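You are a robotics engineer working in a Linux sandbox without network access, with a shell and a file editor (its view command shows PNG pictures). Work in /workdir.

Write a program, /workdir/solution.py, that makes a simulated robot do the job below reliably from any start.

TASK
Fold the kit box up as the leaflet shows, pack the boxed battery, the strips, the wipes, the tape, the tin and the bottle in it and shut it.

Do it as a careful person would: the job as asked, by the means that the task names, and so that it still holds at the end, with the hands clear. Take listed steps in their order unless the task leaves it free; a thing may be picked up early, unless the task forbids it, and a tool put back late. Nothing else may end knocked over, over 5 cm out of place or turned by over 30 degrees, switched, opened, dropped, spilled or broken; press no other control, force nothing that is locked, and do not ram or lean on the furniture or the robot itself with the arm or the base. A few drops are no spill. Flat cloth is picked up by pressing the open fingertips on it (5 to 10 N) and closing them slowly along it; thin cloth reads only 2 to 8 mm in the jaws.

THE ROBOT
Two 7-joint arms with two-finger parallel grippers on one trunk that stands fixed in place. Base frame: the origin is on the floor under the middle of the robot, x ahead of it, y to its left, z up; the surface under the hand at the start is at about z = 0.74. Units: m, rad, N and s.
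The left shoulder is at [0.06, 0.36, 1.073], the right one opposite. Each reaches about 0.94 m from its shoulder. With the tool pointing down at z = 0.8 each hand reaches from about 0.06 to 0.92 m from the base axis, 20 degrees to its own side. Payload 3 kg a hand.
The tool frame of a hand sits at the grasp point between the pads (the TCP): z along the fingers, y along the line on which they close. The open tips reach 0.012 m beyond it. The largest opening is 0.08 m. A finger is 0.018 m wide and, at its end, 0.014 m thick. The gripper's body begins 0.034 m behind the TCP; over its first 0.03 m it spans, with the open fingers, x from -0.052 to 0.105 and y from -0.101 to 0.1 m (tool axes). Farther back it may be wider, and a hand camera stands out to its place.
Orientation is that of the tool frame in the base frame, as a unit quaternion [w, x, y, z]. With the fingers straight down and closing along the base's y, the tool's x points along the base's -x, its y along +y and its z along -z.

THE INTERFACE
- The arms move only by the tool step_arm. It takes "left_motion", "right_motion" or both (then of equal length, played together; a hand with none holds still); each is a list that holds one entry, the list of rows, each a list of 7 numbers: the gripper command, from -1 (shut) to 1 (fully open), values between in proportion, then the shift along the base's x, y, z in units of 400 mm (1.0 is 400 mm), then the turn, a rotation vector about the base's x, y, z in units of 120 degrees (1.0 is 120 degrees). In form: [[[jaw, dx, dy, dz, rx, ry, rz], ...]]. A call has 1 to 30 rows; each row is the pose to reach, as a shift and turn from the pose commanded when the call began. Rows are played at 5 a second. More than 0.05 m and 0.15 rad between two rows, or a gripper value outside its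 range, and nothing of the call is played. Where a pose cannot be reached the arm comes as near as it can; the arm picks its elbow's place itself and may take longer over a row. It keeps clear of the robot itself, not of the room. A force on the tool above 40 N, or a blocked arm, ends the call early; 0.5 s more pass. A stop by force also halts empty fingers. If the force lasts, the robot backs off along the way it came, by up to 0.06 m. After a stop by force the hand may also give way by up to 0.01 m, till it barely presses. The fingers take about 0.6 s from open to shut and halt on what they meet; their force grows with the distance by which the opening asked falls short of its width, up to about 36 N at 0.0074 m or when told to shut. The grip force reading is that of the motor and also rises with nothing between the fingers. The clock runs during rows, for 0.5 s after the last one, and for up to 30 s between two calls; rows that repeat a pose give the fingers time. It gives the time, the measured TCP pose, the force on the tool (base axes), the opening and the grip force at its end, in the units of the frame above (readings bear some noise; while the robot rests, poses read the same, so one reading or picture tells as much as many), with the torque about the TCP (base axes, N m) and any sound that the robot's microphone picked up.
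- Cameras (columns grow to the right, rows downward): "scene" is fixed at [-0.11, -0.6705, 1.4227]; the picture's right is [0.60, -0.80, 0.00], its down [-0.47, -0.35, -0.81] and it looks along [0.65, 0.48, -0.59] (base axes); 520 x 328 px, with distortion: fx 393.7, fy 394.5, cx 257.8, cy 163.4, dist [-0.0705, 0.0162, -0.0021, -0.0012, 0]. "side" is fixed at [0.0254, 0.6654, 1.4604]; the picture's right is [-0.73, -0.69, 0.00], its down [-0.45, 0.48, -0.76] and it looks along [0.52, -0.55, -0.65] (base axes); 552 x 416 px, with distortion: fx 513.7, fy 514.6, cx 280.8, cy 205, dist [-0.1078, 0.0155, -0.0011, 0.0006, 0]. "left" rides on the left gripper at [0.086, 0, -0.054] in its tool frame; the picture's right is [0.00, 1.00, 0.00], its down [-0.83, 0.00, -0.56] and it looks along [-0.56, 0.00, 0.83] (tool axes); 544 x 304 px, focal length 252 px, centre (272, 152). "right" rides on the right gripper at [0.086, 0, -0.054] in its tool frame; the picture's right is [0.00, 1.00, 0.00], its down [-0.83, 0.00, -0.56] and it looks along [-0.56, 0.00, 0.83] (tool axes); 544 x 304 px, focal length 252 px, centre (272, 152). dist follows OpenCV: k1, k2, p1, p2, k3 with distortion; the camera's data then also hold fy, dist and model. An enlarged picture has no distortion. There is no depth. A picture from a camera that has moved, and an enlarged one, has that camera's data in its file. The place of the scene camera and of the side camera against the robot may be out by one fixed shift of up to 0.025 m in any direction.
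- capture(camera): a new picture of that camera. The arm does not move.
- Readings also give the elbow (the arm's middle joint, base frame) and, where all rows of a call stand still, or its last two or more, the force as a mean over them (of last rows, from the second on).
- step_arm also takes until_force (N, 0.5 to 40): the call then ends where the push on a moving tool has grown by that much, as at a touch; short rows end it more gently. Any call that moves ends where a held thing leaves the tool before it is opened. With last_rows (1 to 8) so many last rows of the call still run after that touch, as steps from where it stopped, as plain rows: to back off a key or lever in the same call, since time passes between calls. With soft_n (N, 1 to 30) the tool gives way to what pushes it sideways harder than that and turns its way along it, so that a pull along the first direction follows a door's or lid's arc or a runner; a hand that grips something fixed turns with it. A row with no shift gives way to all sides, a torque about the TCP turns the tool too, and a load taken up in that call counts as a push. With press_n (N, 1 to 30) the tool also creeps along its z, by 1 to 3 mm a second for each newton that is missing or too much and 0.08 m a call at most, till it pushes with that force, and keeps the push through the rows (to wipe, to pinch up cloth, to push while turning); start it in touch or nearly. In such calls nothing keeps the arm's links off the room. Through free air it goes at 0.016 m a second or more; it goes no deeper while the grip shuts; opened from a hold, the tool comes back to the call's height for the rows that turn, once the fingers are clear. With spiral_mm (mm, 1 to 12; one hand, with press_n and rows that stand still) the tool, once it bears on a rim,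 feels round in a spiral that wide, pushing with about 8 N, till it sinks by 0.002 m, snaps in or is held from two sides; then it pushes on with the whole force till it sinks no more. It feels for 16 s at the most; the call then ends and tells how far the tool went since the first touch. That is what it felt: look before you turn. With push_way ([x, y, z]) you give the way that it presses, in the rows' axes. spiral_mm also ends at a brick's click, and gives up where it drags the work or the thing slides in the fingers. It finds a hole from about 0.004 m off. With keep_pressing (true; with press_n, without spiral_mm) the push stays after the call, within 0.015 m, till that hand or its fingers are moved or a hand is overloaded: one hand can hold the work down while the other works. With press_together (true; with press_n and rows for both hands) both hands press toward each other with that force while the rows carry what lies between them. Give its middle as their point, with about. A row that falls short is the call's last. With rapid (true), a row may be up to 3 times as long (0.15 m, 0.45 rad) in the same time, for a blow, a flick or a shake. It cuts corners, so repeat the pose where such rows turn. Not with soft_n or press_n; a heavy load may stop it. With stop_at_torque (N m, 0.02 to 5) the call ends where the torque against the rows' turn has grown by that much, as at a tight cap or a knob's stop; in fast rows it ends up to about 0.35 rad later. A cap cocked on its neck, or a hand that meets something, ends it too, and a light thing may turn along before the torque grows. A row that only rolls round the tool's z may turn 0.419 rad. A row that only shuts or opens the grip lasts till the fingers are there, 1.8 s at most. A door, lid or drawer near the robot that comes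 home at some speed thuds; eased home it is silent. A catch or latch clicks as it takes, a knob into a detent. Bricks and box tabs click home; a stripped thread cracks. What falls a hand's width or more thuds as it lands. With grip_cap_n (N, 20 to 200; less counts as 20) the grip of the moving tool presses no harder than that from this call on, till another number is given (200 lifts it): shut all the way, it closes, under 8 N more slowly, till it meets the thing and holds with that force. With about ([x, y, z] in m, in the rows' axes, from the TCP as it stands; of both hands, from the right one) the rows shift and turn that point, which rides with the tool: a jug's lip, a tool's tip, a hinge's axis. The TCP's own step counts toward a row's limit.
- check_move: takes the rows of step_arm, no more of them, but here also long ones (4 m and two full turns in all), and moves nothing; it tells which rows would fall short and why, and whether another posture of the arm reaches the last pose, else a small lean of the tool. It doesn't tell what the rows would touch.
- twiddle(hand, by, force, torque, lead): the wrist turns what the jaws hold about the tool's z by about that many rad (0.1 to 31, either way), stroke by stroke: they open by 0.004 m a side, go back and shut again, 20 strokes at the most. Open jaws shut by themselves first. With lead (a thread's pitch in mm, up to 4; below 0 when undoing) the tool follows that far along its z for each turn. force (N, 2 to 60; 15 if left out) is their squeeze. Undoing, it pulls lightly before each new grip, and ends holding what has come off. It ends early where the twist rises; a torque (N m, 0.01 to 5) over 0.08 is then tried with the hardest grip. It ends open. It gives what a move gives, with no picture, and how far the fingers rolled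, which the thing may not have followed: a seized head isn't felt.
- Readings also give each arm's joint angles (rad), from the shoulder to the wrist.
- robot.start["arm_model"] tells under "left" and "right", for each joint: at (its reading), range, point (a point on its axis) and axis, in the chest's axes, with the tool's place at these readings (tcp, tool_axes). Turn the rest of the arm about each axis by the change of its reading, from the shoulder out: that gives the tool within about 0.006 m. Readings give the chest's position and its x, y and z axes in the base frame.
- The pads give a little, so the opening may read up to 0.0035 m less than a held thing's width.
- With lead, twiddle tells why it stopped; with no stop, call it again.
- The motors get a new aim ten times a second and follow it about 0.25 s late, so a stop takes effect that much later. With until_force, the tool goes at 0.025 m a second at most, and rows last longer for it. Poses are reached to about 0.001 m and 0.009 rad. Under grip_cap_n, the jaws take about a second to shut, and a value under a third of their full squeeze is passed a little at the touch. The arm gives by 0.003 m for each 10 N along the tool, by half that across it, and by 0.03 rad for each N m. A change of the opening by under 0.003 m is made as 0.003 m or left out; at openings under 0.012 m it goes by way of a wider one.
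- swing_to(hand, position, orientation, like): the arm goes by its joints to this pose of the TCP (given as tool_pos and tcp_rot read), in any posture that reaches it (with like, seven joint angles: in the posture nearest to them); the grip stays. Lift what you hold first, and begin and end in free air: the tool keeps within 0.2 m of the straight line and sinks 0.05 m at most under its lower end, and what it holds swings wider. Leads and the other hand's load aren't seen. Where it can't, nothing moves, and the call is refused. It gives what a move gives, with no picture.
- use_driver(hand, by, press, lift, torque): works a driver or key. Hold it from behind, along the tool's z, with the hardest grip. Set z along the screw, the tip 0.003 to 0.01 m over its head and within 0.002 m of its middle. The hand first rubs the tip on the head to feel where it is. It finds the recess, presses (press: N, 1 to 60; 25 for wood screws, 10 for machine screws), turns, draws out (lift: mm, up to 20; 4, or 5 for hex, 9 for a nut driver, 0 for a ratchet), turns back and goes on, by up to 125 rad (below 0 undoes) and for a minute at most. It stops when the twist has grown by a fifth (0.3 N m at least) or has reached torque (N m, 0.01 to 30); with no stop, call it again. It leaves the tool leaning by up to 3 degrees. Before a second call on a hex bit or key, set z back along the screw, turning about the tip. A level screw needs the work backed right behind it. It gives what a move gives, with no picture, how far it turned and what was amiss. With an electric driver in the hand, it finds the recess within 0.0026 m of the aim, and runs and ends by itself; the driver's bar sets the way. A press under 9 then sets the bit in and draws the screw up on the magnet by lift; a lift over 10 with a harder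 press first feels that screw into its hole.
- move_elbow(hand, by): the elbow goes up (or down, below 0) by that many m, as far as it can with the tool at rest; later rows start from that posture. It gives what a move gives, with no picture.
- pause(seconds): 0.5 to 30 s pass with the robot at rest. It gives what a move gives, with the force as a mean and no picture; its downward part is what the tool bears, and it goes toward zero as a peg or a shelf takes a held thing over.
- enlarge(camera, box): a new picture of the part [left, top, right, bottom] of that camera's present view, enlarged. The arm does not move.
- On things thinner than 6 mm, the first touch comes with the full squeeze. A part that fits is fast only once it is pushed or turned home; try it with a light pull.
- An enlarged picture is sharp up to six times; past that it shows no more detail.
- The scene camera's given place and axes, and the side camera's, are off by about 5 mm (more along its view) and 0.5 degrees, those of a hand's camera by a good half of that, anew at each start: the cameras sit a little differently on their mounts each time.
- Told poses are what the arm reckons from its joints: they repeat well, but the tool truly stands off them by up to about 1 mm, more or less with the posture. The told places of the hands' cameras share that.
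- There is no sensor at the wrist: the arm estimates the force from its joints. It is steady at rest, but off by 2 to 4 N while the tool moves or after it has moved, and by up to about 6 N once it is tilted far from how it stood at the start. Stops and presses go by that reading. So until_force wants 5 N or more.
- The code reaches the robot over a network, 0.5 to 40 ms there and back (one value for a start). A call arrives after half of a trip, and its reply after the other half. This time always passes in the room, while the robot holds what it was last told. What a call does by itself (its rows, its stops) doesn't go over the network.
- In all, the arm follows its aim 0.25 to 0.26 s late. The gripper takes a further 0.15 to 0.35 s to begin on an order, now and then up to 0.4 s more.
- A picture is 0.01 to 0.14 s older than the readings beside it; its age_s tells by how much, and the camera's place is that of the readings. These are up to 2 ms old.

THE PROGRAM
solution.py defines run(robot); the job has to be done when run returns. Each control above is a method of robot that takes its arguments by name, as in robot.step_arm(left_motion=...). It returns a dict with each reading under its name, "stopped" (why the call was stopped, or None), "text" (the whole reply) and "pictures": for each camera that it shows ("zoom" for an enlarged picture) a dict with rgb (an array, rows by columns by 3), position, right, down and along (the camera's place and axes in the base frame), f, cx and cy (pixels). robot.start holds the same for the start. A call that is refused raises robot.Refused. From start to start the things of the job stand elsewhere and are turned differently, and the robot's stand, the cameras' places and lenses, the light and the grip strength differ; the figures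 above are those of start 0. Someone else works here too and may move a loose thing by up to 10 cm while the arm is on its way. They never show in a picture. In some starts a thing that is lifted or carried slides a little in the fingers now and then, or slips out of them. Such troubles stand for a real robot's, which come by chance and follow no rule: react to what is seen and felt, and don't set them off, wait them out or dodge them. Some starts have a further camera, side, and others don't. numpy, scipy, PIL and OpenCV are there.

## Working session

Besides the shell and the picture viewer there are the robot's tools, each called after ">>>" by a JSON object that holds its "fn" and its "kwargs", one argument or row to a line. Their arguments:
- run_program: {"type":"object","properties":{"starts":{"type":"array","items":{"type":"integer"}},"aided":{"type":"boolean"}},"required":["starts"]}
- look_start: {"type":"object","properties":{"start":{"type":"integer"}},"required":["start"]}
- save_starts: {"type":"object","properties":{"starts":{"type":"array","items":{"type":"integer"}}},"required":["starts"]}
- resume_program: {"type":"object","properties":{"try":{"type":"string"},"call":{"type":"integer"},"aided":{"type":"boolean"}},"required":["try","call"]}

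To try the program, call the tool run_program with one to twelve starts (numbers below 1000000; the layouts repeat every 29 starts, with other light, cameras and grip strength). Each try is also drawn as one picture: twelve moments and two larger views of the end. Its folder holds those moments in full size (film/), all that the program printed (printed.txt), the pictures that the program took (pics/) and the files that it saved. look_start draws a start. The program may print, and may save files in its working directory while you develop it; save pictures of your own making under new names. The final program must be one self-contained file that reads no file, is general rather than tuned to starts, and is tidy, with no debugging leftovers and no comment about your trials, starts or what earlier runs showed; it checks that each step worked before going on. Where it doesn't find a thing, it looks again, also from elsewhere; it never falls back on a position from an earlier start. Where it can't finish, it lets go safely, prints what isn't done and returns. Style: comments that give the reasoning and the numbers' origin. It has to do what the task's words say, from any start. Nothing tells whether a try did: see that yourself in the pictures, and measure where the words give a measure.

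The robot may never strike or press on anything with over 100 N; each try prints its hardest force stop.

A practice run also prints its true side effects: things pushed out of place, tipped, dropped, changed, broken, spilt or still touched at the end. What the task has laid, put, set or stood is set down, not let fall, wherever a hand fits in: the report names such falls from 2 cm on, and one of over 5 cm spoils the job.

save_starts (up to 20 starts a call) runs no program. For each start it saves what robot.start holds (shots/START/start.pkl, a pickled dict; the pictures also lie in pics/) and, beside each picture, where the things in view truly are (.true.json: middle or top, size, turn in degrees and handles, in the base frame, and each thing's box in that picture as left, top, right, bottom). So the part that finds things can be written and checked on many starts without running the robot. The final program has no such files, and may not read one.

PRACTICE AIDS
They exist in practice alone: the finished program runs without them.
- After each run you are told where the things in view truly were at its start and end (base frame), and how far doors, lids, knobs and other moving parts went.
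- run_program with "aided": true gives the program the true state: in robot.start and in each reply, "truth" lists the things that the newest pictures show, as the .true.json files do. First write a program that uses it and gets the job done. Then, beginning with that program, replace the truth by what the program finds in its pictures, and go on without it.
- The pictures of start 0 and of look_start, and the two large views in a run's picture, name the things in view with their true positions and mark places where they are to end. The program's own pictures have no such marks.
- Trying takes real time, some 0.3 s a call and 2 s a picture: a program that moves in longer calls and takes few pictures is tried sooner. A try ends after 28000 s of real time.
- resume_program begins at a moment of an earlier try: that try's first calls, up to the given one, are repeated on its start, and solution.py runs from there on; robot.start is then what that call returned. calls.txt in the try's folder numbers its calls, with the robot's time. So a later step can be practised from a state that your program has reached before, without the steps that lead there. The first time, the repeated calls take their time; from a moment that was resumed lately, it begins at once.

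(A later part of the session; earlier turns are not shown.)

```bash
cd /workdir; for d in runs/081_*; do echo "--- $d"; grep -h 'UPSET\|lid slope\|DROP\|LIES\|FAILED\|Traceback' $d/log.txt | grep -v 'forced drop' | cut -c1-120 | sed "s/!!!! UPSET Upset//" | awk '/DROP/{printf "%s",$0; next}{print}'; done
```

```text
--- runs/081_start377
  DROP battery 5/15 [-83.0, -162.0, 77.0]  LIES battery [-81.0, -151.0, 8.0] tilt 0 yaw 21
  DROP strips 19/25 [-1.0, 90.0, 107.0]  LIES strips [-3.0, 94.0, 25.0] tilt 26 yaw -103
('there is no room to take the strips') ['pack', 'put_aside', 'pick']
('there is no room to take the strips') ['pack', 'put_aside', 'pick']
('the strips has moved to an awkward place') ['pack']
('the strips has moved to an awkward place') ['pack']
('there is no room to take the strips') ['pack', 'put_aside', 'pick']
FAILED strips
  LIES strips [-3.0, 91.0, 24.0] tilt 23 yaw -100
  DROP wipes 8/16 [-19.0, -64.0, 77.0]  LIES wipes [28.0, -23.0, 23.0] tilt 23 yaw 179
!!!! UPSET ValueError('need at least one array to concatenate') ['make_room', 'plan_place', 'vstack']
!!!! UPSET ValueError('need at least one array to concatenate') ['make_room', 'plan_place', 'vstack']
!!!! UPSET ValueError('need at least one array to concatenate') ['make_room', 'plan_place', 'vstack']
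!!!! UPSET ValueError('need at least one array to concatenate') ['make_room', 'plan_place', 'vstack']
!!!! UPSET ValueError('need at least one array to concatenate') ['make_room', 'plan_place', 'vstack']
FAILED wipes
  LIES wipes [27.0, -22.0, 23.0] tilt 23 yaw 179
  DROP tape 20/27 [27.0, 26.0, 69.0]  LIES tape [32.0, 22.0, 13.0] tilt 0 yaw -160
!!!! UPSET ValueError('need at least one array to concatenate') ['make_room', 'plan_place', 'vstack']
!!!! UPSET ValueError('need at least one array to concatenate') ['make_room', 'plan_place', 'vstack']
!!!! UPSET ValueError('need at least one array to concatenate') ['make_room', 'plan_place', 'vstack']
!!!! UPSET ValueError('need at least one array to concatenate') ['make_room', 'plan_place', 'vstack']
!!!! UPSET ValueError('need at least one array to concatenate') ['make_room', 'plan_place', 'vstack']
FAILED tape
  LIES tape [31.0, 22.0, 13.0] tilt 0 yaw -160
  DROP tin 5/17 [-110.0, -55.0, 77.0]  LIES tin [-94.0, -48.0, 39.0] tilt 75 yaw -82
!!!! UPSET ValueError('need at least one array to concatenate') ['make_room', 'plan_place', 'vstack']
!!!! UPSET ValueError('need at least one array to concatenate') ['make_room', 'plan_place', 'vstack']
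!!!! UPSET ValueError('need at least one array to concatenate') ['make_room', 'plan_place', 'vstack']
!!!! UPSET ValueError('need at least one array to concatenate') ['make_room', 'plan_place', 'vstack']
!!!! UPSET ValueError('need at least one array to concatenate') ['make_room', 'plan_place', 'vstack']
FAILED tin
  LIES tin [-94.0, -48.0, 39.0] tilt 75 yaw -82
  DROP bottle 17/27 [-0.0, 169.0, 197.0]  LIES bottle [0.0, 122.0, 27.0] tilt 23 yaw 83
!!!! UPSET ValueError('need at least one array to concatenate') ['make_room', 'plan_place', 'vstack']
!!!! UPSET ValueError('need at least one array to concatenate') ['make_room', 'plan_place', 'vstack']
!!!! UPSET ValueError('need at least one array to concatenate') ['make_room', 'plan_place', 'vstack']
!!!! UPSET ValueError('need at least one array to concatenate') ['make_room', 'plan_place', 'vstack']
!!!! UPSET ValueError('need at least one array to concatenate') ['make_room', 'plan_place', 'vstack']
FAILED bottle
--- runs/081_start378
  DROP battery 11/17 [-53.0, -76.0, 77.0]  LIES battery [-75.0, -142.0, 8.0] tilt 180 yaw 175
('there is no room to take the battery') ['pack', 'pick']
('there is no room to take the battery') ['pack', 'pick']
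('there is no room to take the battery') ['pack', 'pick']
('there is no room to take the battery') ['pack', 'pick']
('there is no room to take the battery') ['pack', 'pick']
FAILED battery
  LIES battery [-75.0, -141.0, 8.0] tilt 180 yaw 175
  DROP strips 15/20 [-3.0, 65.0, 72.0]  LIES strips [-5.0, 54.0, 11.0] tilt 0 yaw 90
!!!! UPSET ValueError('need at least one array to concatenate') ['make_room', 'plan_place', 'vstack']
!!!! UPSET ValueError('need at least one array to concatenate') ['make_room', 'plan_place', 'vstack']
!!!! UPSET ValueError('need at least one array to concatenate') ['make_room', 'plan_place', 'vstack']
!!!! UPSET ValueError('need at least one array to concatenate') ['make_room', 'plan_place', 'vstack']
!!!! UPSET ValueError('need at least one array to concatenate') ['make_room', 'plan_place', 'vstack']
FAILED strips
  LIES strips [-5.0, 54.0, 11.0] tilt 0 yaw 90
  DROP wipes 17/21 [50.0, 5.0, 77.0]  LIES wipes [51.0, 6.0, 12.0] tilt 0 yaw 0
!!!! UPSET ValueError('need at least one array to concatenate') ['make_room', 'plan_place', 'vstack']
!!!! UPSET ValueError('need at least one array to concatenate') ['make_room', 'plan_place', 'vstack']
!!!! UPSET ValueError('need at least one array to concatenate') ['make_room', 'plan_place', 'vstack']
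!!!! UPSET ValueError('need at least one array to concatenate') ['make_room', 'plan_place', 'vstack']
!!!! UPSET ValueError('need at least one array to concatenate') ['make_room', 'plan_place', 'vstack']
FAILED wipes
  LIES wipes [51.0, 6.0, 12.0] tilt 0 yaw 0
  DROP tape 20/26 [35.0, 2.0, 77.0]  LIES tape [31.0, 9.0, 31.0] tilt 0 yaw -15
!!!! UPSET ValueError('need at least one array to concatenate') ['make_room', 'plan_place', 'vstack']
!!!! UPSET ValueError('need at least one array to concatenate') ['make_room', 'plan_place', 'vstack']
!!!! UPSET ValueError('need at least one array to concatenate') ['make_room', 'plan_place', 'vstack']
!!!! UPSET ValueError('need at least one array to concatenate') ['make_room', 'plan_place', 'vstack']
!!!! UPSET ValueError('need at least one array to concatenate') ['make_room', 'plan_place', 'vstack']
FAILED tape
  LIES tape [31.0, 9.0, 31.0] tilt 0 yaw -15
  DROP tin 4/17 [-13.0, -155.0, 77.0]  LIES tin [38.0, -166.0, 9.0] tilt 180 yaw 46
!!!! UPSET ValueError('need at least one array to concatenate') ['make_room', 'plan_place', 'vstack']
!!!! UPSET ValueError('need at least one array to concatenate') ['make_room', 'plan_place', 'vstack']
!!!! UPSET ValueError('need at least one array to concatenate') ['make_room', 'plan_place', 'vstack']
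!!!! UPSET ValueError('need at least one array to concatenate') ['make_room', 'plan_place', 'vstack']
!!!! UPSET ValueError('need at least one array to concatenate') ['make_room', 'plan_place', 'vstack']
FAILED tin
  LIES tin [38.0, -165.0, 9.0] tilt 180 yaw 46
  DROP bottle 8/23 [-0.0, 291.0, 189.0]  LIES bottle [-5.0, 280.0, 9.0] tilt 180 yaw -86
!!!! UPSET ValueError('need at least one array to concatenate') ['make_room', 'plan_place', 'vstack']
!!!! UPSET ValueError('need at least one array to concatenate') ['make_room', 'plan_place', 'vstack']
!!!! UPSET ValueError('need at least one array to concatenate') ['make_room', 'plan_place', 'vstack']
!!!! UPSET ValueError('need at least one array to concatenate') ['make_room', 'plan_place', 'vstack']
!!!! UPSET ValueError('need at least one array to concatenate') ['make_room', 'plan_place', 'vstack']
FAILED bottle
--- runs/081_start380
('the far wing stands at 7 degrees') ['fold_wing', 'expect']
  DROP battery 3/15 [-54.0, -229.0, 45.0]  LIES battery [-55.0, -233.0, 8.0] tilt 0 yaw 62
  DROP strips 15/25 [-0.0, 190.0, 189.0]  LIES strips [1.0, 113.0, 29.0] tilt 28 yaw -129
('there is no room to take the strips') ['pack', 'pick']
('there is no room to take the strips') ['pack', 'pick']
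('there is no room to take the strips') ['pack', 'pick']
('there is no room to take the strips') ['pack', 'pick']
('there is no room to take the strips') ['pack', 'put_aside', 'pick']
FAILED strips
  LIES strips [1.0, 113.0, 29.0] tilt 28 yaw -129
  DROP wipes 12/22 [-16.0, -127.0, 77.0]  LIES wipes [-22.0, -134.0, 9.0] tilt 0 yaw 178
!!!! UPSET ValueError('need at least one array to concatenate') ['make_room', 'plan_place', 'vstack']
!!!! UPSET ValueError('need at least one array to concatenate') ['make_room', 'plan_place', 'vstack']
!!!! UPSET ValueError('need at least one array to concatenate') ['make_room', 'plan_place', 'vstack']
!!!! UPSET ValueError('need at least one array to concatenate') ['make_room', 'plan_place', 'vstack']
!!!! UPSET ValueError('need at least one array to concatenate') ['make_room', 'plan_place', 'vstack']
FAILED wipes
  LIES wipes [-21.0, -134.0, 9.0] tilt 0 yaw 178
('stopped in row 2 (right hand): the held thing left the tool; the commanded pose is now the measured on
!!!! UPSET ValueError('need at least one array to concatenate') ['make_room', 'plan_place', 'vstack']
!!!! UPSET ValueError('need at least one array to concatenate') ['make_room', 'plan_place', 'vstack']
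!!!! UPSET ValueError('need at least one array to concatenate') ['make_room', 'plan_place', 'vstack']
!!!! UPSET ValueError('need at least one array to concatenate') ['make_room', 'plan_place', 'vstack']
!!!! UPSET ValueError('need at least one array to concatenate') ['make_room', 'plan_place', 'vstack']
FAILED tape
  LIES tape [-96.0, 377.0, 10.0] tilt 0 yaw -105
  DROP tin 14/19 [39.0, 33.0, 72.0]  LIES tin [38.0, 36.0, 12.0] tilt 0 yaw -167
!!!! UPSET ValueError('need at least one array to concatenate') ['make_room', 'plan_place', 'vstack']
!!!! UPSET ValueError('need at least one array to concatenate') ['make_room', 'plan_place', 'vstack']
!!!! UPSET ValueError('need at least one array to concatenate') ['make_room', 'plan_place', 'vstack']
!!!! UPSET ValueError('need at least one array to concatenate') ['make_room', 'plan_place', 'vstack']
!!!! UPSET ValueError('need at least one array to concatenate') ['make_room', 'plan_place', 'vstack']
FAILED tin
  LIES tin [37.0, 36.0, 12.0] tilt 0 yaw -167
  DROP bottle 11/25 [-0.0, 270.0, 189.0]  LIES bottle [-26.0, 226.0, 13.0] tilt 179 yaw -105
('the box is not seen as it should be') ['inspect']
('the box is not seen as it should be') ['inspect']
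('the box is not seen as it should be') ['inspect']
('the box is not seen as it should be') ['inspect']
('the box is not seen as it should be') ['inspect']
FAILED bottle
--- runs/081_start381
  DROP battery 17/23 [-24.0, 23.0, 69.0]  LIES battery [-29.0, 19.0, 11.0] tilt 0 yaw -3
('the battery met something on its way down') ['pack', 'put_aside', 'set_down']
('there is no room to take the battery') ['pack', 'pick']
  DROP strips 19/26 [-34.0, 3.0, 77.0]  LIES strips [-22.0, 17.0, 30.0] tilt 4 yaw 74
('the strips met something on its way down') ['pack', 'set_down']
('the strips is not between the fingers') ['pack', 'pick']
('the strips is not between the fingers') ['pack', 'pick']
  DROP wipes 15/23 [3.0, 93.0, 119.0]  LIES wipes [15.0, 88.0, 25.0] tilt 20 yaw -143
('the wipes is not between the fingers') ['pack', 'put_aside', 'pick']
('the wipes is not between the fingers') ['pack', 'put_aside', 'pick']
('a finger met something beside the wipes') ['pack', 'put_aside', 'pick']
('a finger met something beside the wipes') ['pack', 'pick']
('a finger met something beside the wipes') ['pack', 'pick']
FAILED wipes
  LIES wipes [15.0, 69.0, 22.0] tilt 21 yaw -169
  DROP tape 10/16 [40.0, -89.0, 77.0]  LIES tape [40.0, -41.0, 13.0] tilt 180 yaw 105
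!!!! UPSET ValueError('need at least one array to concatenate') ['make_room', 'plan_place', 'vstack']
!!!! UPSET ValueError('need at least one array to concatenate') ['make_room', 'plan_place', 'vstack']
!!!! UPSET ValueError('need at least one array to concatenate') ['make_room', 'plan_place', 'vstack']
!!!! UPSET ValueError('need at least one array to concatenate') ['make_room', 'plan_place', 'vstack']
!!!! UPSET ValueError('need at least one array to concatenate') ['make_room', 'plan_place', 'vstack']
FAILED tape
  LIES tape [40.0, -41.0, 13.0] tilt 180 yaw 105
  DROP tin 21/25 [54.0, 54.0, 72.0]  LIES tin [59.0, 49.0, 20.0] tilt 30 yaw 96
!!!! UPSET ValueError('need at least one array to concatenate') ['make_room', 'plan_place', 'vstack']
!!!! UPSET ValueError('need at least one array to concatenate') ['make_room', 'plan_place', 'vstack']
!!!! UPSET ValueError('need at least one array to concatenate') ['make_room', 'plan_place', 'vstack']
!!!! UPSET ValueError('need at least one array to concatenate') ['make_room', 'plan_place', 'vstack']
!!!! UPSET ValueError('need at least one array to concatenate') ['make_room', 'plan_place', 'vstack']
FAILED tin
  LIES tin [59.0, 49.0, 20.0] tilt 30 yaw 96
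  DROP bottle 2/21 [39.0, -330.0, 45.0]  LIES bottle [40.0, -330.0, 9.0] tilt 0 yaw 76
!!!! UPSET ValueError('need at least one array to concatenate') ['make_room', 'plan_place', 'vstack']
!!!! UPSET ValueError('need at least one array to concatenate') ['make_room', 'plan_place', 'vstack']
!!!! UPSET ValueError('need at least one array to concatenate') ['make_room', 'plan_place', 'vstack']
!!!! UPSET ValueError('need at least one array to concatenate') ['make_room', 'plan_place', 'vstack']
!!!! UPSET ValueError('need at least one array to concatenate') ['make_room', 'plan_place', 'vstack']
FAILED bottle
--- runs/081_start382
('the box has moved') ['fold_ear', 'hold_for', 'check']
  DROP battery 9/15 [-15.0, -68.0, 77.0]  LIES battery [-1.0, -13.0, 11.0] tilt 180 yaw 168
  DROP strips 14/22 [0.0, 139.0, 167.0]  LIES strips [-5.0, 109.0, 29.0] tilt 34 yaw -100
('there is no room to take the strips') ['pack', 'put_aside', 'pick']
('the strips is not between the fingers') ['pack', 'put_aside', 'pick']
('the strips is not between the fingers') ['pack', 'put_aside', 'pick']
('the strips has moved to an awkward place') ['pack']
  DROP wipes 2/17 [-20.0, -261.0, 45.0]  LIES wipes [-19.0, -261.0, 9.0] tilt 0 yaw -164
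('the wipes met something on its way down') ['pack', 'set_down']
('the wipes met something on its way down') ['pack', 'set_down']
  DROP tape 8/29 [19.0, 374.0, 141.0]  LIES tape [13.0, 360.0, 10.0] tilt 0 yaw 18
('the tape met something on its way down') ['pack', 'set_down']
('the tape met something on its way down') ['pack', 'set_down']
  DROP tin 7/21 [-75.0, -158.0, 77.0]  LIES tin [-79.0, -161.0, 9.0] tilt 0 yaw 172
('the box has moved') ['pack', 'set_down', 'check']
('the box has moved') ['pack', 'set_down', 'check']
('the box has moved') ['pack', 'set_down', 'check']
('the box has moved') ['pack', 'set_down', 'check']
('the box has moved') ['pack', 'set_down', 'check']
FAILED tin
  LIES tin [-81.0, -144.0, 9.0] tilt 0 yaw -109
  DROP bottle 3/22 [-65.0, 359.0, 141.0]  LIES bottle [-53.0, 344.0, 9.0] tilt 0 yaw 1
!!!! UPSET ValueError('need at least one array to concatenate') ['make_room', 'plan_place', 'vstack']
!!!! UPSET ValueError('need at least one array to concatenate') ['make_room', 'plan_place', 'vstack']
!!!! UPSET ValueError('need at least one array to concatenate') ['make_room', 'plan_place', 'vstack']
!!!! UPSET ValueError('need at least one array to concatenate') ['make_room', 'plan_place', 'vstack']
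!!!! UPSET ValueError('need at least one array to concatenate') ['make_room', 'plan_place', 'vstack']
FAILED bottle
--- runs/081_start383
('out of reach') ['fold_wing', 'fold_panel', 'move', 'play2', 'play']
('out of reach') ['fold_back', 'tuck_back_ears', 'hover', 'go', 'play2', 'play']
('there is no room to take the strips') ['make_room', 'put_aside', 'pick']
('there is no room to take the strips') ['make_room', 'put_aside', 'pick']
< truncated lines 206-234 >
!!!! UPSET ValueError('need at least one array to concatenate') ['make_room', 'plan_place', 'vstack']
FAILED wipes
  LIES wipes [-235.0, 479.0, 9.0] tilt 0 yaw -178
  DROP tape 2/16 [61.0, -301.0, 45.0]  LIES tape [61.0, -298.0, 10.0] tilt 0 yaw 101
!!!! UPSET ValueError('need at least one array to concatenate') ['make_room', 'plan_place', 'vstack']
!!!! UPSET ValueError('need at least one array to concatenate') ['make_room', 'plan_place', 'vstack']
!!!! UPSET ValueError('need at least one array to concatenate') ['make_room', 'plan_place', 'vstack']
!!!! UPSET ValueError('need at least one array to concatenate') ['make_room', 'plan_place', 'vstack']
!!!! UPSET ValueError('need at least one array to concatenate') ['make_room', 'plan_place', 'vstack']
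FAILED tape
  LIES tape [61.0, -297.0, 10.0] tilt 0 yaw 101
  DROP tin 13/22 [-0.0, 154.0, 189.0]  LIES tin [-1.0, 64.0, 12.0] tilt 0 yaw 80
!!!! UPSET ValueError('need at least one array to concatenate') ['make_room', 'plan_place', 'vstack']
!!!! UPSET ValueError('need at least one array to concatenate') ['make_room', 'plan_place', 'vstack']
!!!! UPSET ValueError('need at least one array to concatenate') ['make_room', 'plan_place', 'vstack']
!!!! UPSET ValueError('need at least one array to concatenate') ['make_room', 'plan_place', 'vstack']
!!!! UPSET ValueError('need at least one array to concatenate') ['make_room', 'plan_place', 'vstack']
FAILED tin
  LIES tin [-1.0, 64.0, 12.0] tilt 0 yaw 80
  DROP bottle 9/18 [-42.0, -81.0, 77.0]  LIES bottle [-41.0, -91.0, 62.0] tilt 0 yaw -124
!!!! UPSET ValueError('need at least one array to concatenate') ['make_room', 'plan_place', 'vstack']
!!!! UPSET ValueError('need at least one array to concatenate') ['make_room', 'plan_place', 'vstack']
!!!! UPSET ValueError('need at least one array to concatenate') ['make_room', 'plan_place', 'vstack']
!!!! UPSET ValueError('need at least one array to concatenate') ['make_room', 'plan_place', 'vstack']
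!!!! UPSET ValueError('need at least one array to concatenate') ['make_room', 'plan_place', 'vstack']
FAILED bottle
--- runs/081_start386
  DROP battery 4/16 [-69.0, -217.0, 45.0]  LIES battery [-71.0, -214.0, 8.0] tilt 0 yaw 126
  DROP strips 16/24 [0.0, 139.0, 159.0]  LIES strips [-0.0, 115.0, 30.0] tilt 33 yaw -103
('the strips is not seen from close by') ['pack', 'put_aside', 'pick']
('the strips is not seen from close by') ['pack', 'put_aside', 'pick']
('there is no room to take the strips') ['pack', 'pick']
('there is no room to take the strips') ['pack', 'put_aside', 'pick']
('the strips is not seen from close by') ['pack', 'put_aside', 'pick']
FAILED strips
  LIES strips [1.0, 115.0, 30.0] tilt 33 yaw -103
  DROP wipes 5/14 [49.0, -118.0, 77.0]  LIES wipes [69.0, -128.0, 23.0] tilt 90 yaw 22
!!!! UPSET ValueError('need at least one array to concatenate') ['make_room', 'plan_place', 'vstack']
!!!! UPSET ValueError('need at least one array to concatenate') ['make_room', 'plan_place', 'vstack']
!!!! UPSET ValueError('need at least one array to concatenate') ['make_room', 'plan_place', 'vstack']
!!!! UPSET ValueError('need at least one array to concatenate') ['make_room', 'plan_place', 'vstack']
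!!!! UPSET ValueError('need at least one array to concatenate') ['make_room', 'plan_place', 'vstack']
FAILED wipes
  LIES wipes [69.0, -128.0, 23.0] tilt 90 yaw 22
  DROP tape 18/25 [27.0, 24.0, 69.0]  LIES tape [23.0, 36.0, 13.0] tilt 0 yaw -13
!!!! UPSET ValueError('need at least one array to concatenate') ['make_room', 'plan_place', 'vstack']
!!!! UPSET ValueError('need at least one array to concatenate') ['make_room', 'plan_place', 'vstack']
!!!! UPSET ValueError('need at least one array to concatenate') ['make_room', 'plan_place', 'vstack']
!!!! UPSET ValueError('need at least one array to concatenate') ['make_room', 'plan_place', 'vstack']
!!!! UPSET ValueError('need at least one array to concatenate') ['make_room', 'plan_place', 'vstack']
FAILED tape
  LIES tape [23.0, 36.0, 13.0] tilt 0 yaw -13
  DROP tin 8/17 [-50.0, -22.0, 77.0]  LIES tin [-60.0, -27.0, 29.0] tilt 0 yaw -131
!!!! UPSET ValueError('need at least one array to concatenate') ['make_room', 'plan_place', 'vstack']
!!!! UPSET ValueError('need at least one array to concatenate') ['make_room', 'plan_place', 'vstack']
!!!! UPSET ValueError('need at least one array to concatenate') ['make_room', 'plan_place', 'vstack']
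!!!! UPSET ValueError('need at least one array to concatenate') ['make_room', 'plan_place', 'vstack']
!!!! UPSET ValueError('need at least one array to concatenate') ['make_room', 'plan_place', 'vstack']
FAILED tin
  LIES tin [-60.0, -27.0, 29.0] tilt 0 yaw -131
  DROP bottle 8/26 [17.0, 371.0, 159.0]  LIES bottle [18.0, 372.0, 9.0] tilt 0 yaw -132
!!!! UPSET ValueError('need at least one array to concatenate') ['make_room', 'plan_place', 'vstack']
!!!! UPSET ValueError('need at least one array to concatenate') ['make_room', 'plan_place', 'vstack']
!!!! UPSET ValueError('need at least one array to concatenate') ['make_room', 'plan_place', 'vstack']
!!!! UPSET ValueError('need at least one array to concatenate') ['make_room', 'plan_place', 'vstack']
!!!! UPSET ValueError('need at least one array to concatenate') ['make_room', 'plan_place', 'vstack']
FAILED bottle
--- runs/081_start388
('the far wing did not come up') ['fold_wing', 'fold_panel']
  DROP battery 11/18 [-82.0, -87.0, 77.0]  LIES battery [-81.0, -80.0, 62.0] tilt 4 yaw 178
  DROP strips 13/27 [0.0, 277.0, 197.0]  LIES strips [-48.0, 289.0, 8.0] tilt 180 yaw -38
('there is no room to take the strips') ['pack', 'put_aside', 'pick']
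('there is no room to take the strips') ['pack', 'put_aside', 'pick']
('there is no room to take the strips') ['pack', 'put_aside', 'pick']
('there is no room to take the strips') ['pack', 'put_aside', 'pick']
('there is no room to take the strips') ['pack', 'put_aside', 'pick']
FAILED strips
  LIES strips [-47.0, 290.0, 8.0] tilt 180 yaw -39
  DROP wipes 8/19 [-10.0, -157.0, 77.0]  LIES wipes [-5.0, -144.0, 9.0] tilt 0 yaw -8
!!!! UPSET ValueError('need at least one array to concatenate') ['make_room', 'plan_place', 'vstack']
!!!! UPSET ValueError('need at least one array to concatenate') ['make_room', 'plan_place', 'vstack']
!!!! UPSET ValueError('need at least one array to concatenate') ['make_room', 'plan_place', 'vstack']
!!!! UPSET ValueError('need at least one array to concatenate') ['make_room', 'plan_place', 'vstack']
!!!! UPSET ValueError('need at least one array to concatenate') ['make_room', 'plan_place', 'vstack']
FAILED wipes
  LIES wipes [-4.0, -144.0, 9.0] tilt 0 yaw -8
  DROP tape 12/25 [-0.0, 169.0, 197.0]  LIES tape [-6.0, 68.0, 13.0] tilt 1 yaw 75
!!!! UPSET ValueError('need at least one array to concatenate') ['make_room', 'plan_place', 'vstack']
!!!! UPSET ValueError('need at least one array to concatenate') ['make_room', 'plan_place', 'vstack']
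!!!! UPSET ValueError('need at least one array to concatenate') ['make_room', 'plan_place', 'vstack']
!!!! UPSET ValueError('need at least one array to concatenate') ['make_room', 'plan_place', 'vstack']
!!!! UPSET ValueError('need at least one array to concatenate') ['make_room', 'plan_place', 'vstack']
FAILED tape
  LIES tape [-6.0, 67.0, 13.0] tilt 1 yaw 76
  DROP tin 10/18 [46.0, -45.0, 77.0]  LIES tin [45.0, -39.0, 12.0] tilt 0 yaw 37
!!!! UPSET ValueError('need at least one array to concatenate') ['make_room', 'plan_place', 'vstack']
!!!! UPSET ValueError('need at least one array to concatenate') ['make_room', 'plan_place', 'vstack']
!!!! UPSET ValueError('need at least one array to concatenate') ['make_room', 'plan_place', 'vstack']
!!!! UPSET ValueError('need at least one array to concatenate') ['make_room', 'plan_place', 'vstack']
!!!! UPSET ValueError('need at least one array to concatenate') ['make_room', 'plan_place', 'vstack']
FAILED tin
  LIES tin [45.0, -39.0, 12.0] tilt 0 yaw 37
  DROP bottle 14/23 [0.0, 139.0, 167.0]  LIES bottle [3.0, 116.0, 34.0] tilt 8 yaw -98
!!!! UPSET ValueError('need at least one array to concatenate') ['make_room', 'plan_place', 'vstack']
!!!! UPSET ValueError('need at least one array to concatenate') ['make_room', 'plan_place', 'vstack']
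!!!! UPSET ValueError('need at least one array to concatenate') ['make_room', 'plan_place', 'vstack']
!!!! UPSET ValueError('need at least one array to concatenate') ['make_room', 'plan_place', 'vstack']
!!!! UPSET ValueError('need at least one array to concatenate') ['make_room', 'plan_place', 'vstack']
FAILED bottle
--- runs/081_start390
  DROP battery 9/13 [-40.0, -26.0, 77.0]  LIES battery [-37.0, -21.0, 11.0] tilt 0 yaw -179
  DROP strips 8/13 [-283.0, 330.0, 29.0]  LIES strips [-284.0, 331.0, 8.0] tilt 0 yaw 0
  DROP wipes 5/16 [47.0, -162.0, 77.0]  LIES wipes [47.0, -150.0, 9.0] tilt 0 yaw 174
  DROP tape 11/24 [0.0, 178.0, 197.0]  LIES tape [-2.0, 104.0, 21.0] tilt 24 yaw 100
('the box has moved') ['pack', 'set_down', 'check']
('the box has moved') ['pack', 'set_down', 'check']
('the box has moved') ['pack', 'set_down', 'check']
('the box has moved') ['pack', 'set_down', 'check']
('the box has moved') ['pack', 'set_down', 'check']
FAILED tape
  LIES tape [-180.0, 82.0, 10.0] tilt 0 yaw -77
  DROP tin 13/21 [43.0, -49.0, 77.0]  LIES tin [43.0, -33.0, 22.0] tilt 37 yaw 179
!!!! UPSET ValueError('need at least one array to concatenate') ['make_room', 'plan_place', 'vstack']
!!!! UPSET ValueError('need at least one array to concatenate') ['make_room', 'plan_place', 'vstack']
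!!!! UPSET ValueError('need at least one array to concatenate') ['make_room', 'plan_place', 'vstack']
!!!! UPSET ValueError('need at least one array to concatenate') ['make_room', 'plan_place', 'vstack']
!!!! UPSET ValueError('need at least one array to concatenate') ['make_room', 'plan_place', 'vstack']
FAILED tin
  LIES tin [43.0, -34.0, 22.0] tilt 37 yaw 179
  DROP bottle 13/25 [-0.0, 193.0, 197.0]  LIES bottle [-2.0, 113.0, 22.0] tilt 20 yaw 31
!!!! UPSET ValueError('need at least one array to concatenate') ['make_room', 'plan_place', 'vstack']
!!!! UPSET ValueError('need at least one array to concatenate') ['make_room', 'plan_place', 'vstack']
!!!! UPSET ValueError('need at least one array to concatenate') ['make_room', 'plan_place', 'vstack']
!!!! UPSET ValueError('need at least one array to concatenate') ['make_room', 'plan_place', 'vstack']
!!!! UPSET ValueError('need at least one array to concatenate') ['make_room', 'plan_place', 'vstack']
FAILED bottle
--- runs/081_start392
  DROP battery 12/18 [-28.0, -75.0, 77.0]  LIES battery [-28.0, -64.0, 27.0] tilt 90 yaw 4
  DROP strips 2/21 [-87.0, 375.0, 111.0]  LIES strips [-86.0, 378.0, 8.0] tilt 0 yaw -13
('the wipes has moved to an awkward place') ['pack']
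  DROP wipes 3/13 [-93.0, -171.0, 52.0]  LIES wipes [-92.0, -170.0, 9.0] tilt 0 yaw 160
  DROP tape 3/25 [70.0, 366.0, 141.0]  LIES tape [56.0, 353.0, 10.0] tilt 0 yaw -92
('the tape met something on its way down') ['pack', 'set_down']
('the tape met something on its way down') ['pack', 'set_down']
('the tape met something on its way down') ['pack', 'set_down']
('the tape met something on its way down') ['pack', 'set_down']
('stopped in row 5 (right hand): the held thing left the tool; the commanded pose is now the measured on
FAILED tape
  LIES tape [60.0, 345.0, 10.0] tilt 0 yaw -16
  DROP tin 8/17 [29.0, -68.0, 77.0]  LIES tin [68.0, -38.0, 12.0] tilt 180 yaw 178
!!!! UPSET ValueError('need at least one array to concatenate') ['make_room', 'plan_place', 'vstack']
!!!! UPSET ValueError('need at least one array to concatenate') ['make_room', 'plan_place', 'vstack']
!!!! UPSET ValueError('need at least one array to concatenate') ['make_room', 'plan_place', 'vstack']
!!!! UPSET ValueError('need at least one array to concatenate') ['make_room', 'plan_place', 'vstack']
!!!! UPSET ValueError('need at least one array to concatenate') ['make_room', 'plan_place', 'vstack']
FAILED tin
  LIES tin [68.0, -38.0, 12.0] tilt 180 yaw 178
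  DROP bottle 19/26 [-7.0, 93.0, 111.0]  LIES bottle [-19.0, 69.0, 28.0] tilt 0 yaw -128
!!!! UPSET ValueError('need at least one array to concatenate') ['make_room', 'plan_place', 'vstack']
!!!! UPSET ValueError('need at least one array to concatenate') ['make_room', 'plan_place', 'vstack']
!!!! UPSET ValueError('need at least one array to concatenate') ['make_room', 'plan_place', 'vstack']
!!!! UPSET ValueError('need at least one array to concatenate') ['make_room', 'plan_place', 'vstack']
!!!! UPSET ValueError('need at least one array to concatenate') ['make_room', 'plan_place', 'vstack']
FAILED bottle
--- runs/081_start395
('the near wing did not come up') ['fold_wing', 'fold_panel']
('stopped in row 2 (left hand): the held thing left the tool; the commanded pose is now the measured one
  DROP battery 9/14 [-24.0, -44.0, 77.0]  LIES battery [-21.0, -49.0, 11.0] tilt 0 yaw -1
  DROP strips 9/13 [-250.0, 475.0, 24.0]  LIES strips [-249.0, 476.0, 8.0] tilt 0 yaw -87
  DROP wipes 7/13 [36.0, -42.0, 77.0]  LIES wipes [43.0, -43.0, 24.0] tilt 25 yaw 174
('a finger met something beside the wipes') ['pack', 'put_aside', 'pick']
('the wipes is not seen from close by') ['pack', 'put_aside', 'pick']
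('the wipes is not seen from close by') ['pack', 'pick']
  DROP tape 9/27 [-0.0, 300.0, 189.0]  LIES tape [12.0, 315.0, 22.0] tilt 90 yaw 171
('the tape is not seen from close by') ['pack', 'put_aside', 'pick']
('the tape met something on its way down') ['pack', 'set_down']
('the tape is not between the fingers') ['pack', 'pick']
('the tape is not between the fingers') ['pack', 'pick']
('the tape is not between the fingers') ['pack', 'pick']
FAILED tape
  LIES tape [28.0, 392.0, 21.0] tilt 90 yaw -176
  DROP tin 2/13 [-156.0, -106.0, 58.0]  LIES tin [-156.0, -107.0, 9.0] tilt 0 yaw -83
!!!! UPSET ValueError('need at least one array to concatenate') ['make_room', 'plan_place', 'vstack']
!!!! UPSET ValueError('need at least one array to concatenate') ['make_room', 'plan_place', 'vstack']
!!!! UPSET ValueError('need at least one array to concatenate') ['make_room', 'plan_place', 'vstack']
!!!! UPSET ValueError('need at least one array to concatenate') ['make_room', 'plan_place', 'vstack']
!!!! UPSET ValueError('need at least one array to concatenate') ['make_room', 'plan_place', 'vstack']
FAILED tin
  LIES tin [-155.0, -105.0, 9.0] tilt 0 yaw -82
  DROP bottle 19/27 [-0.0, 116.0, 129.0]  LIES bottle [2.0, 91.0, 27.0] tilt 7 yaw -105
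!!!! UPSET ValueError('need at least one array to concatenate') ['make_room', 'plan_place', 'vstack']
!!!! UPSET ValueError('need at least one array to concatenate') ['make_room', 'plan_place', 'vstack']
!!!! UPSET ValueError('need at least one array to concatenate') ['make_room', 'plan_place', 'vstack']
!!!! UPSET ValueError('need at least one array to concatenate') ['make_room', 'plan_place', 'vstack']
!!!! UPSET ValueError('need at least one array to concatenate') ['make_room', 'plan_place', 'vstack']
FAILED bottle
```

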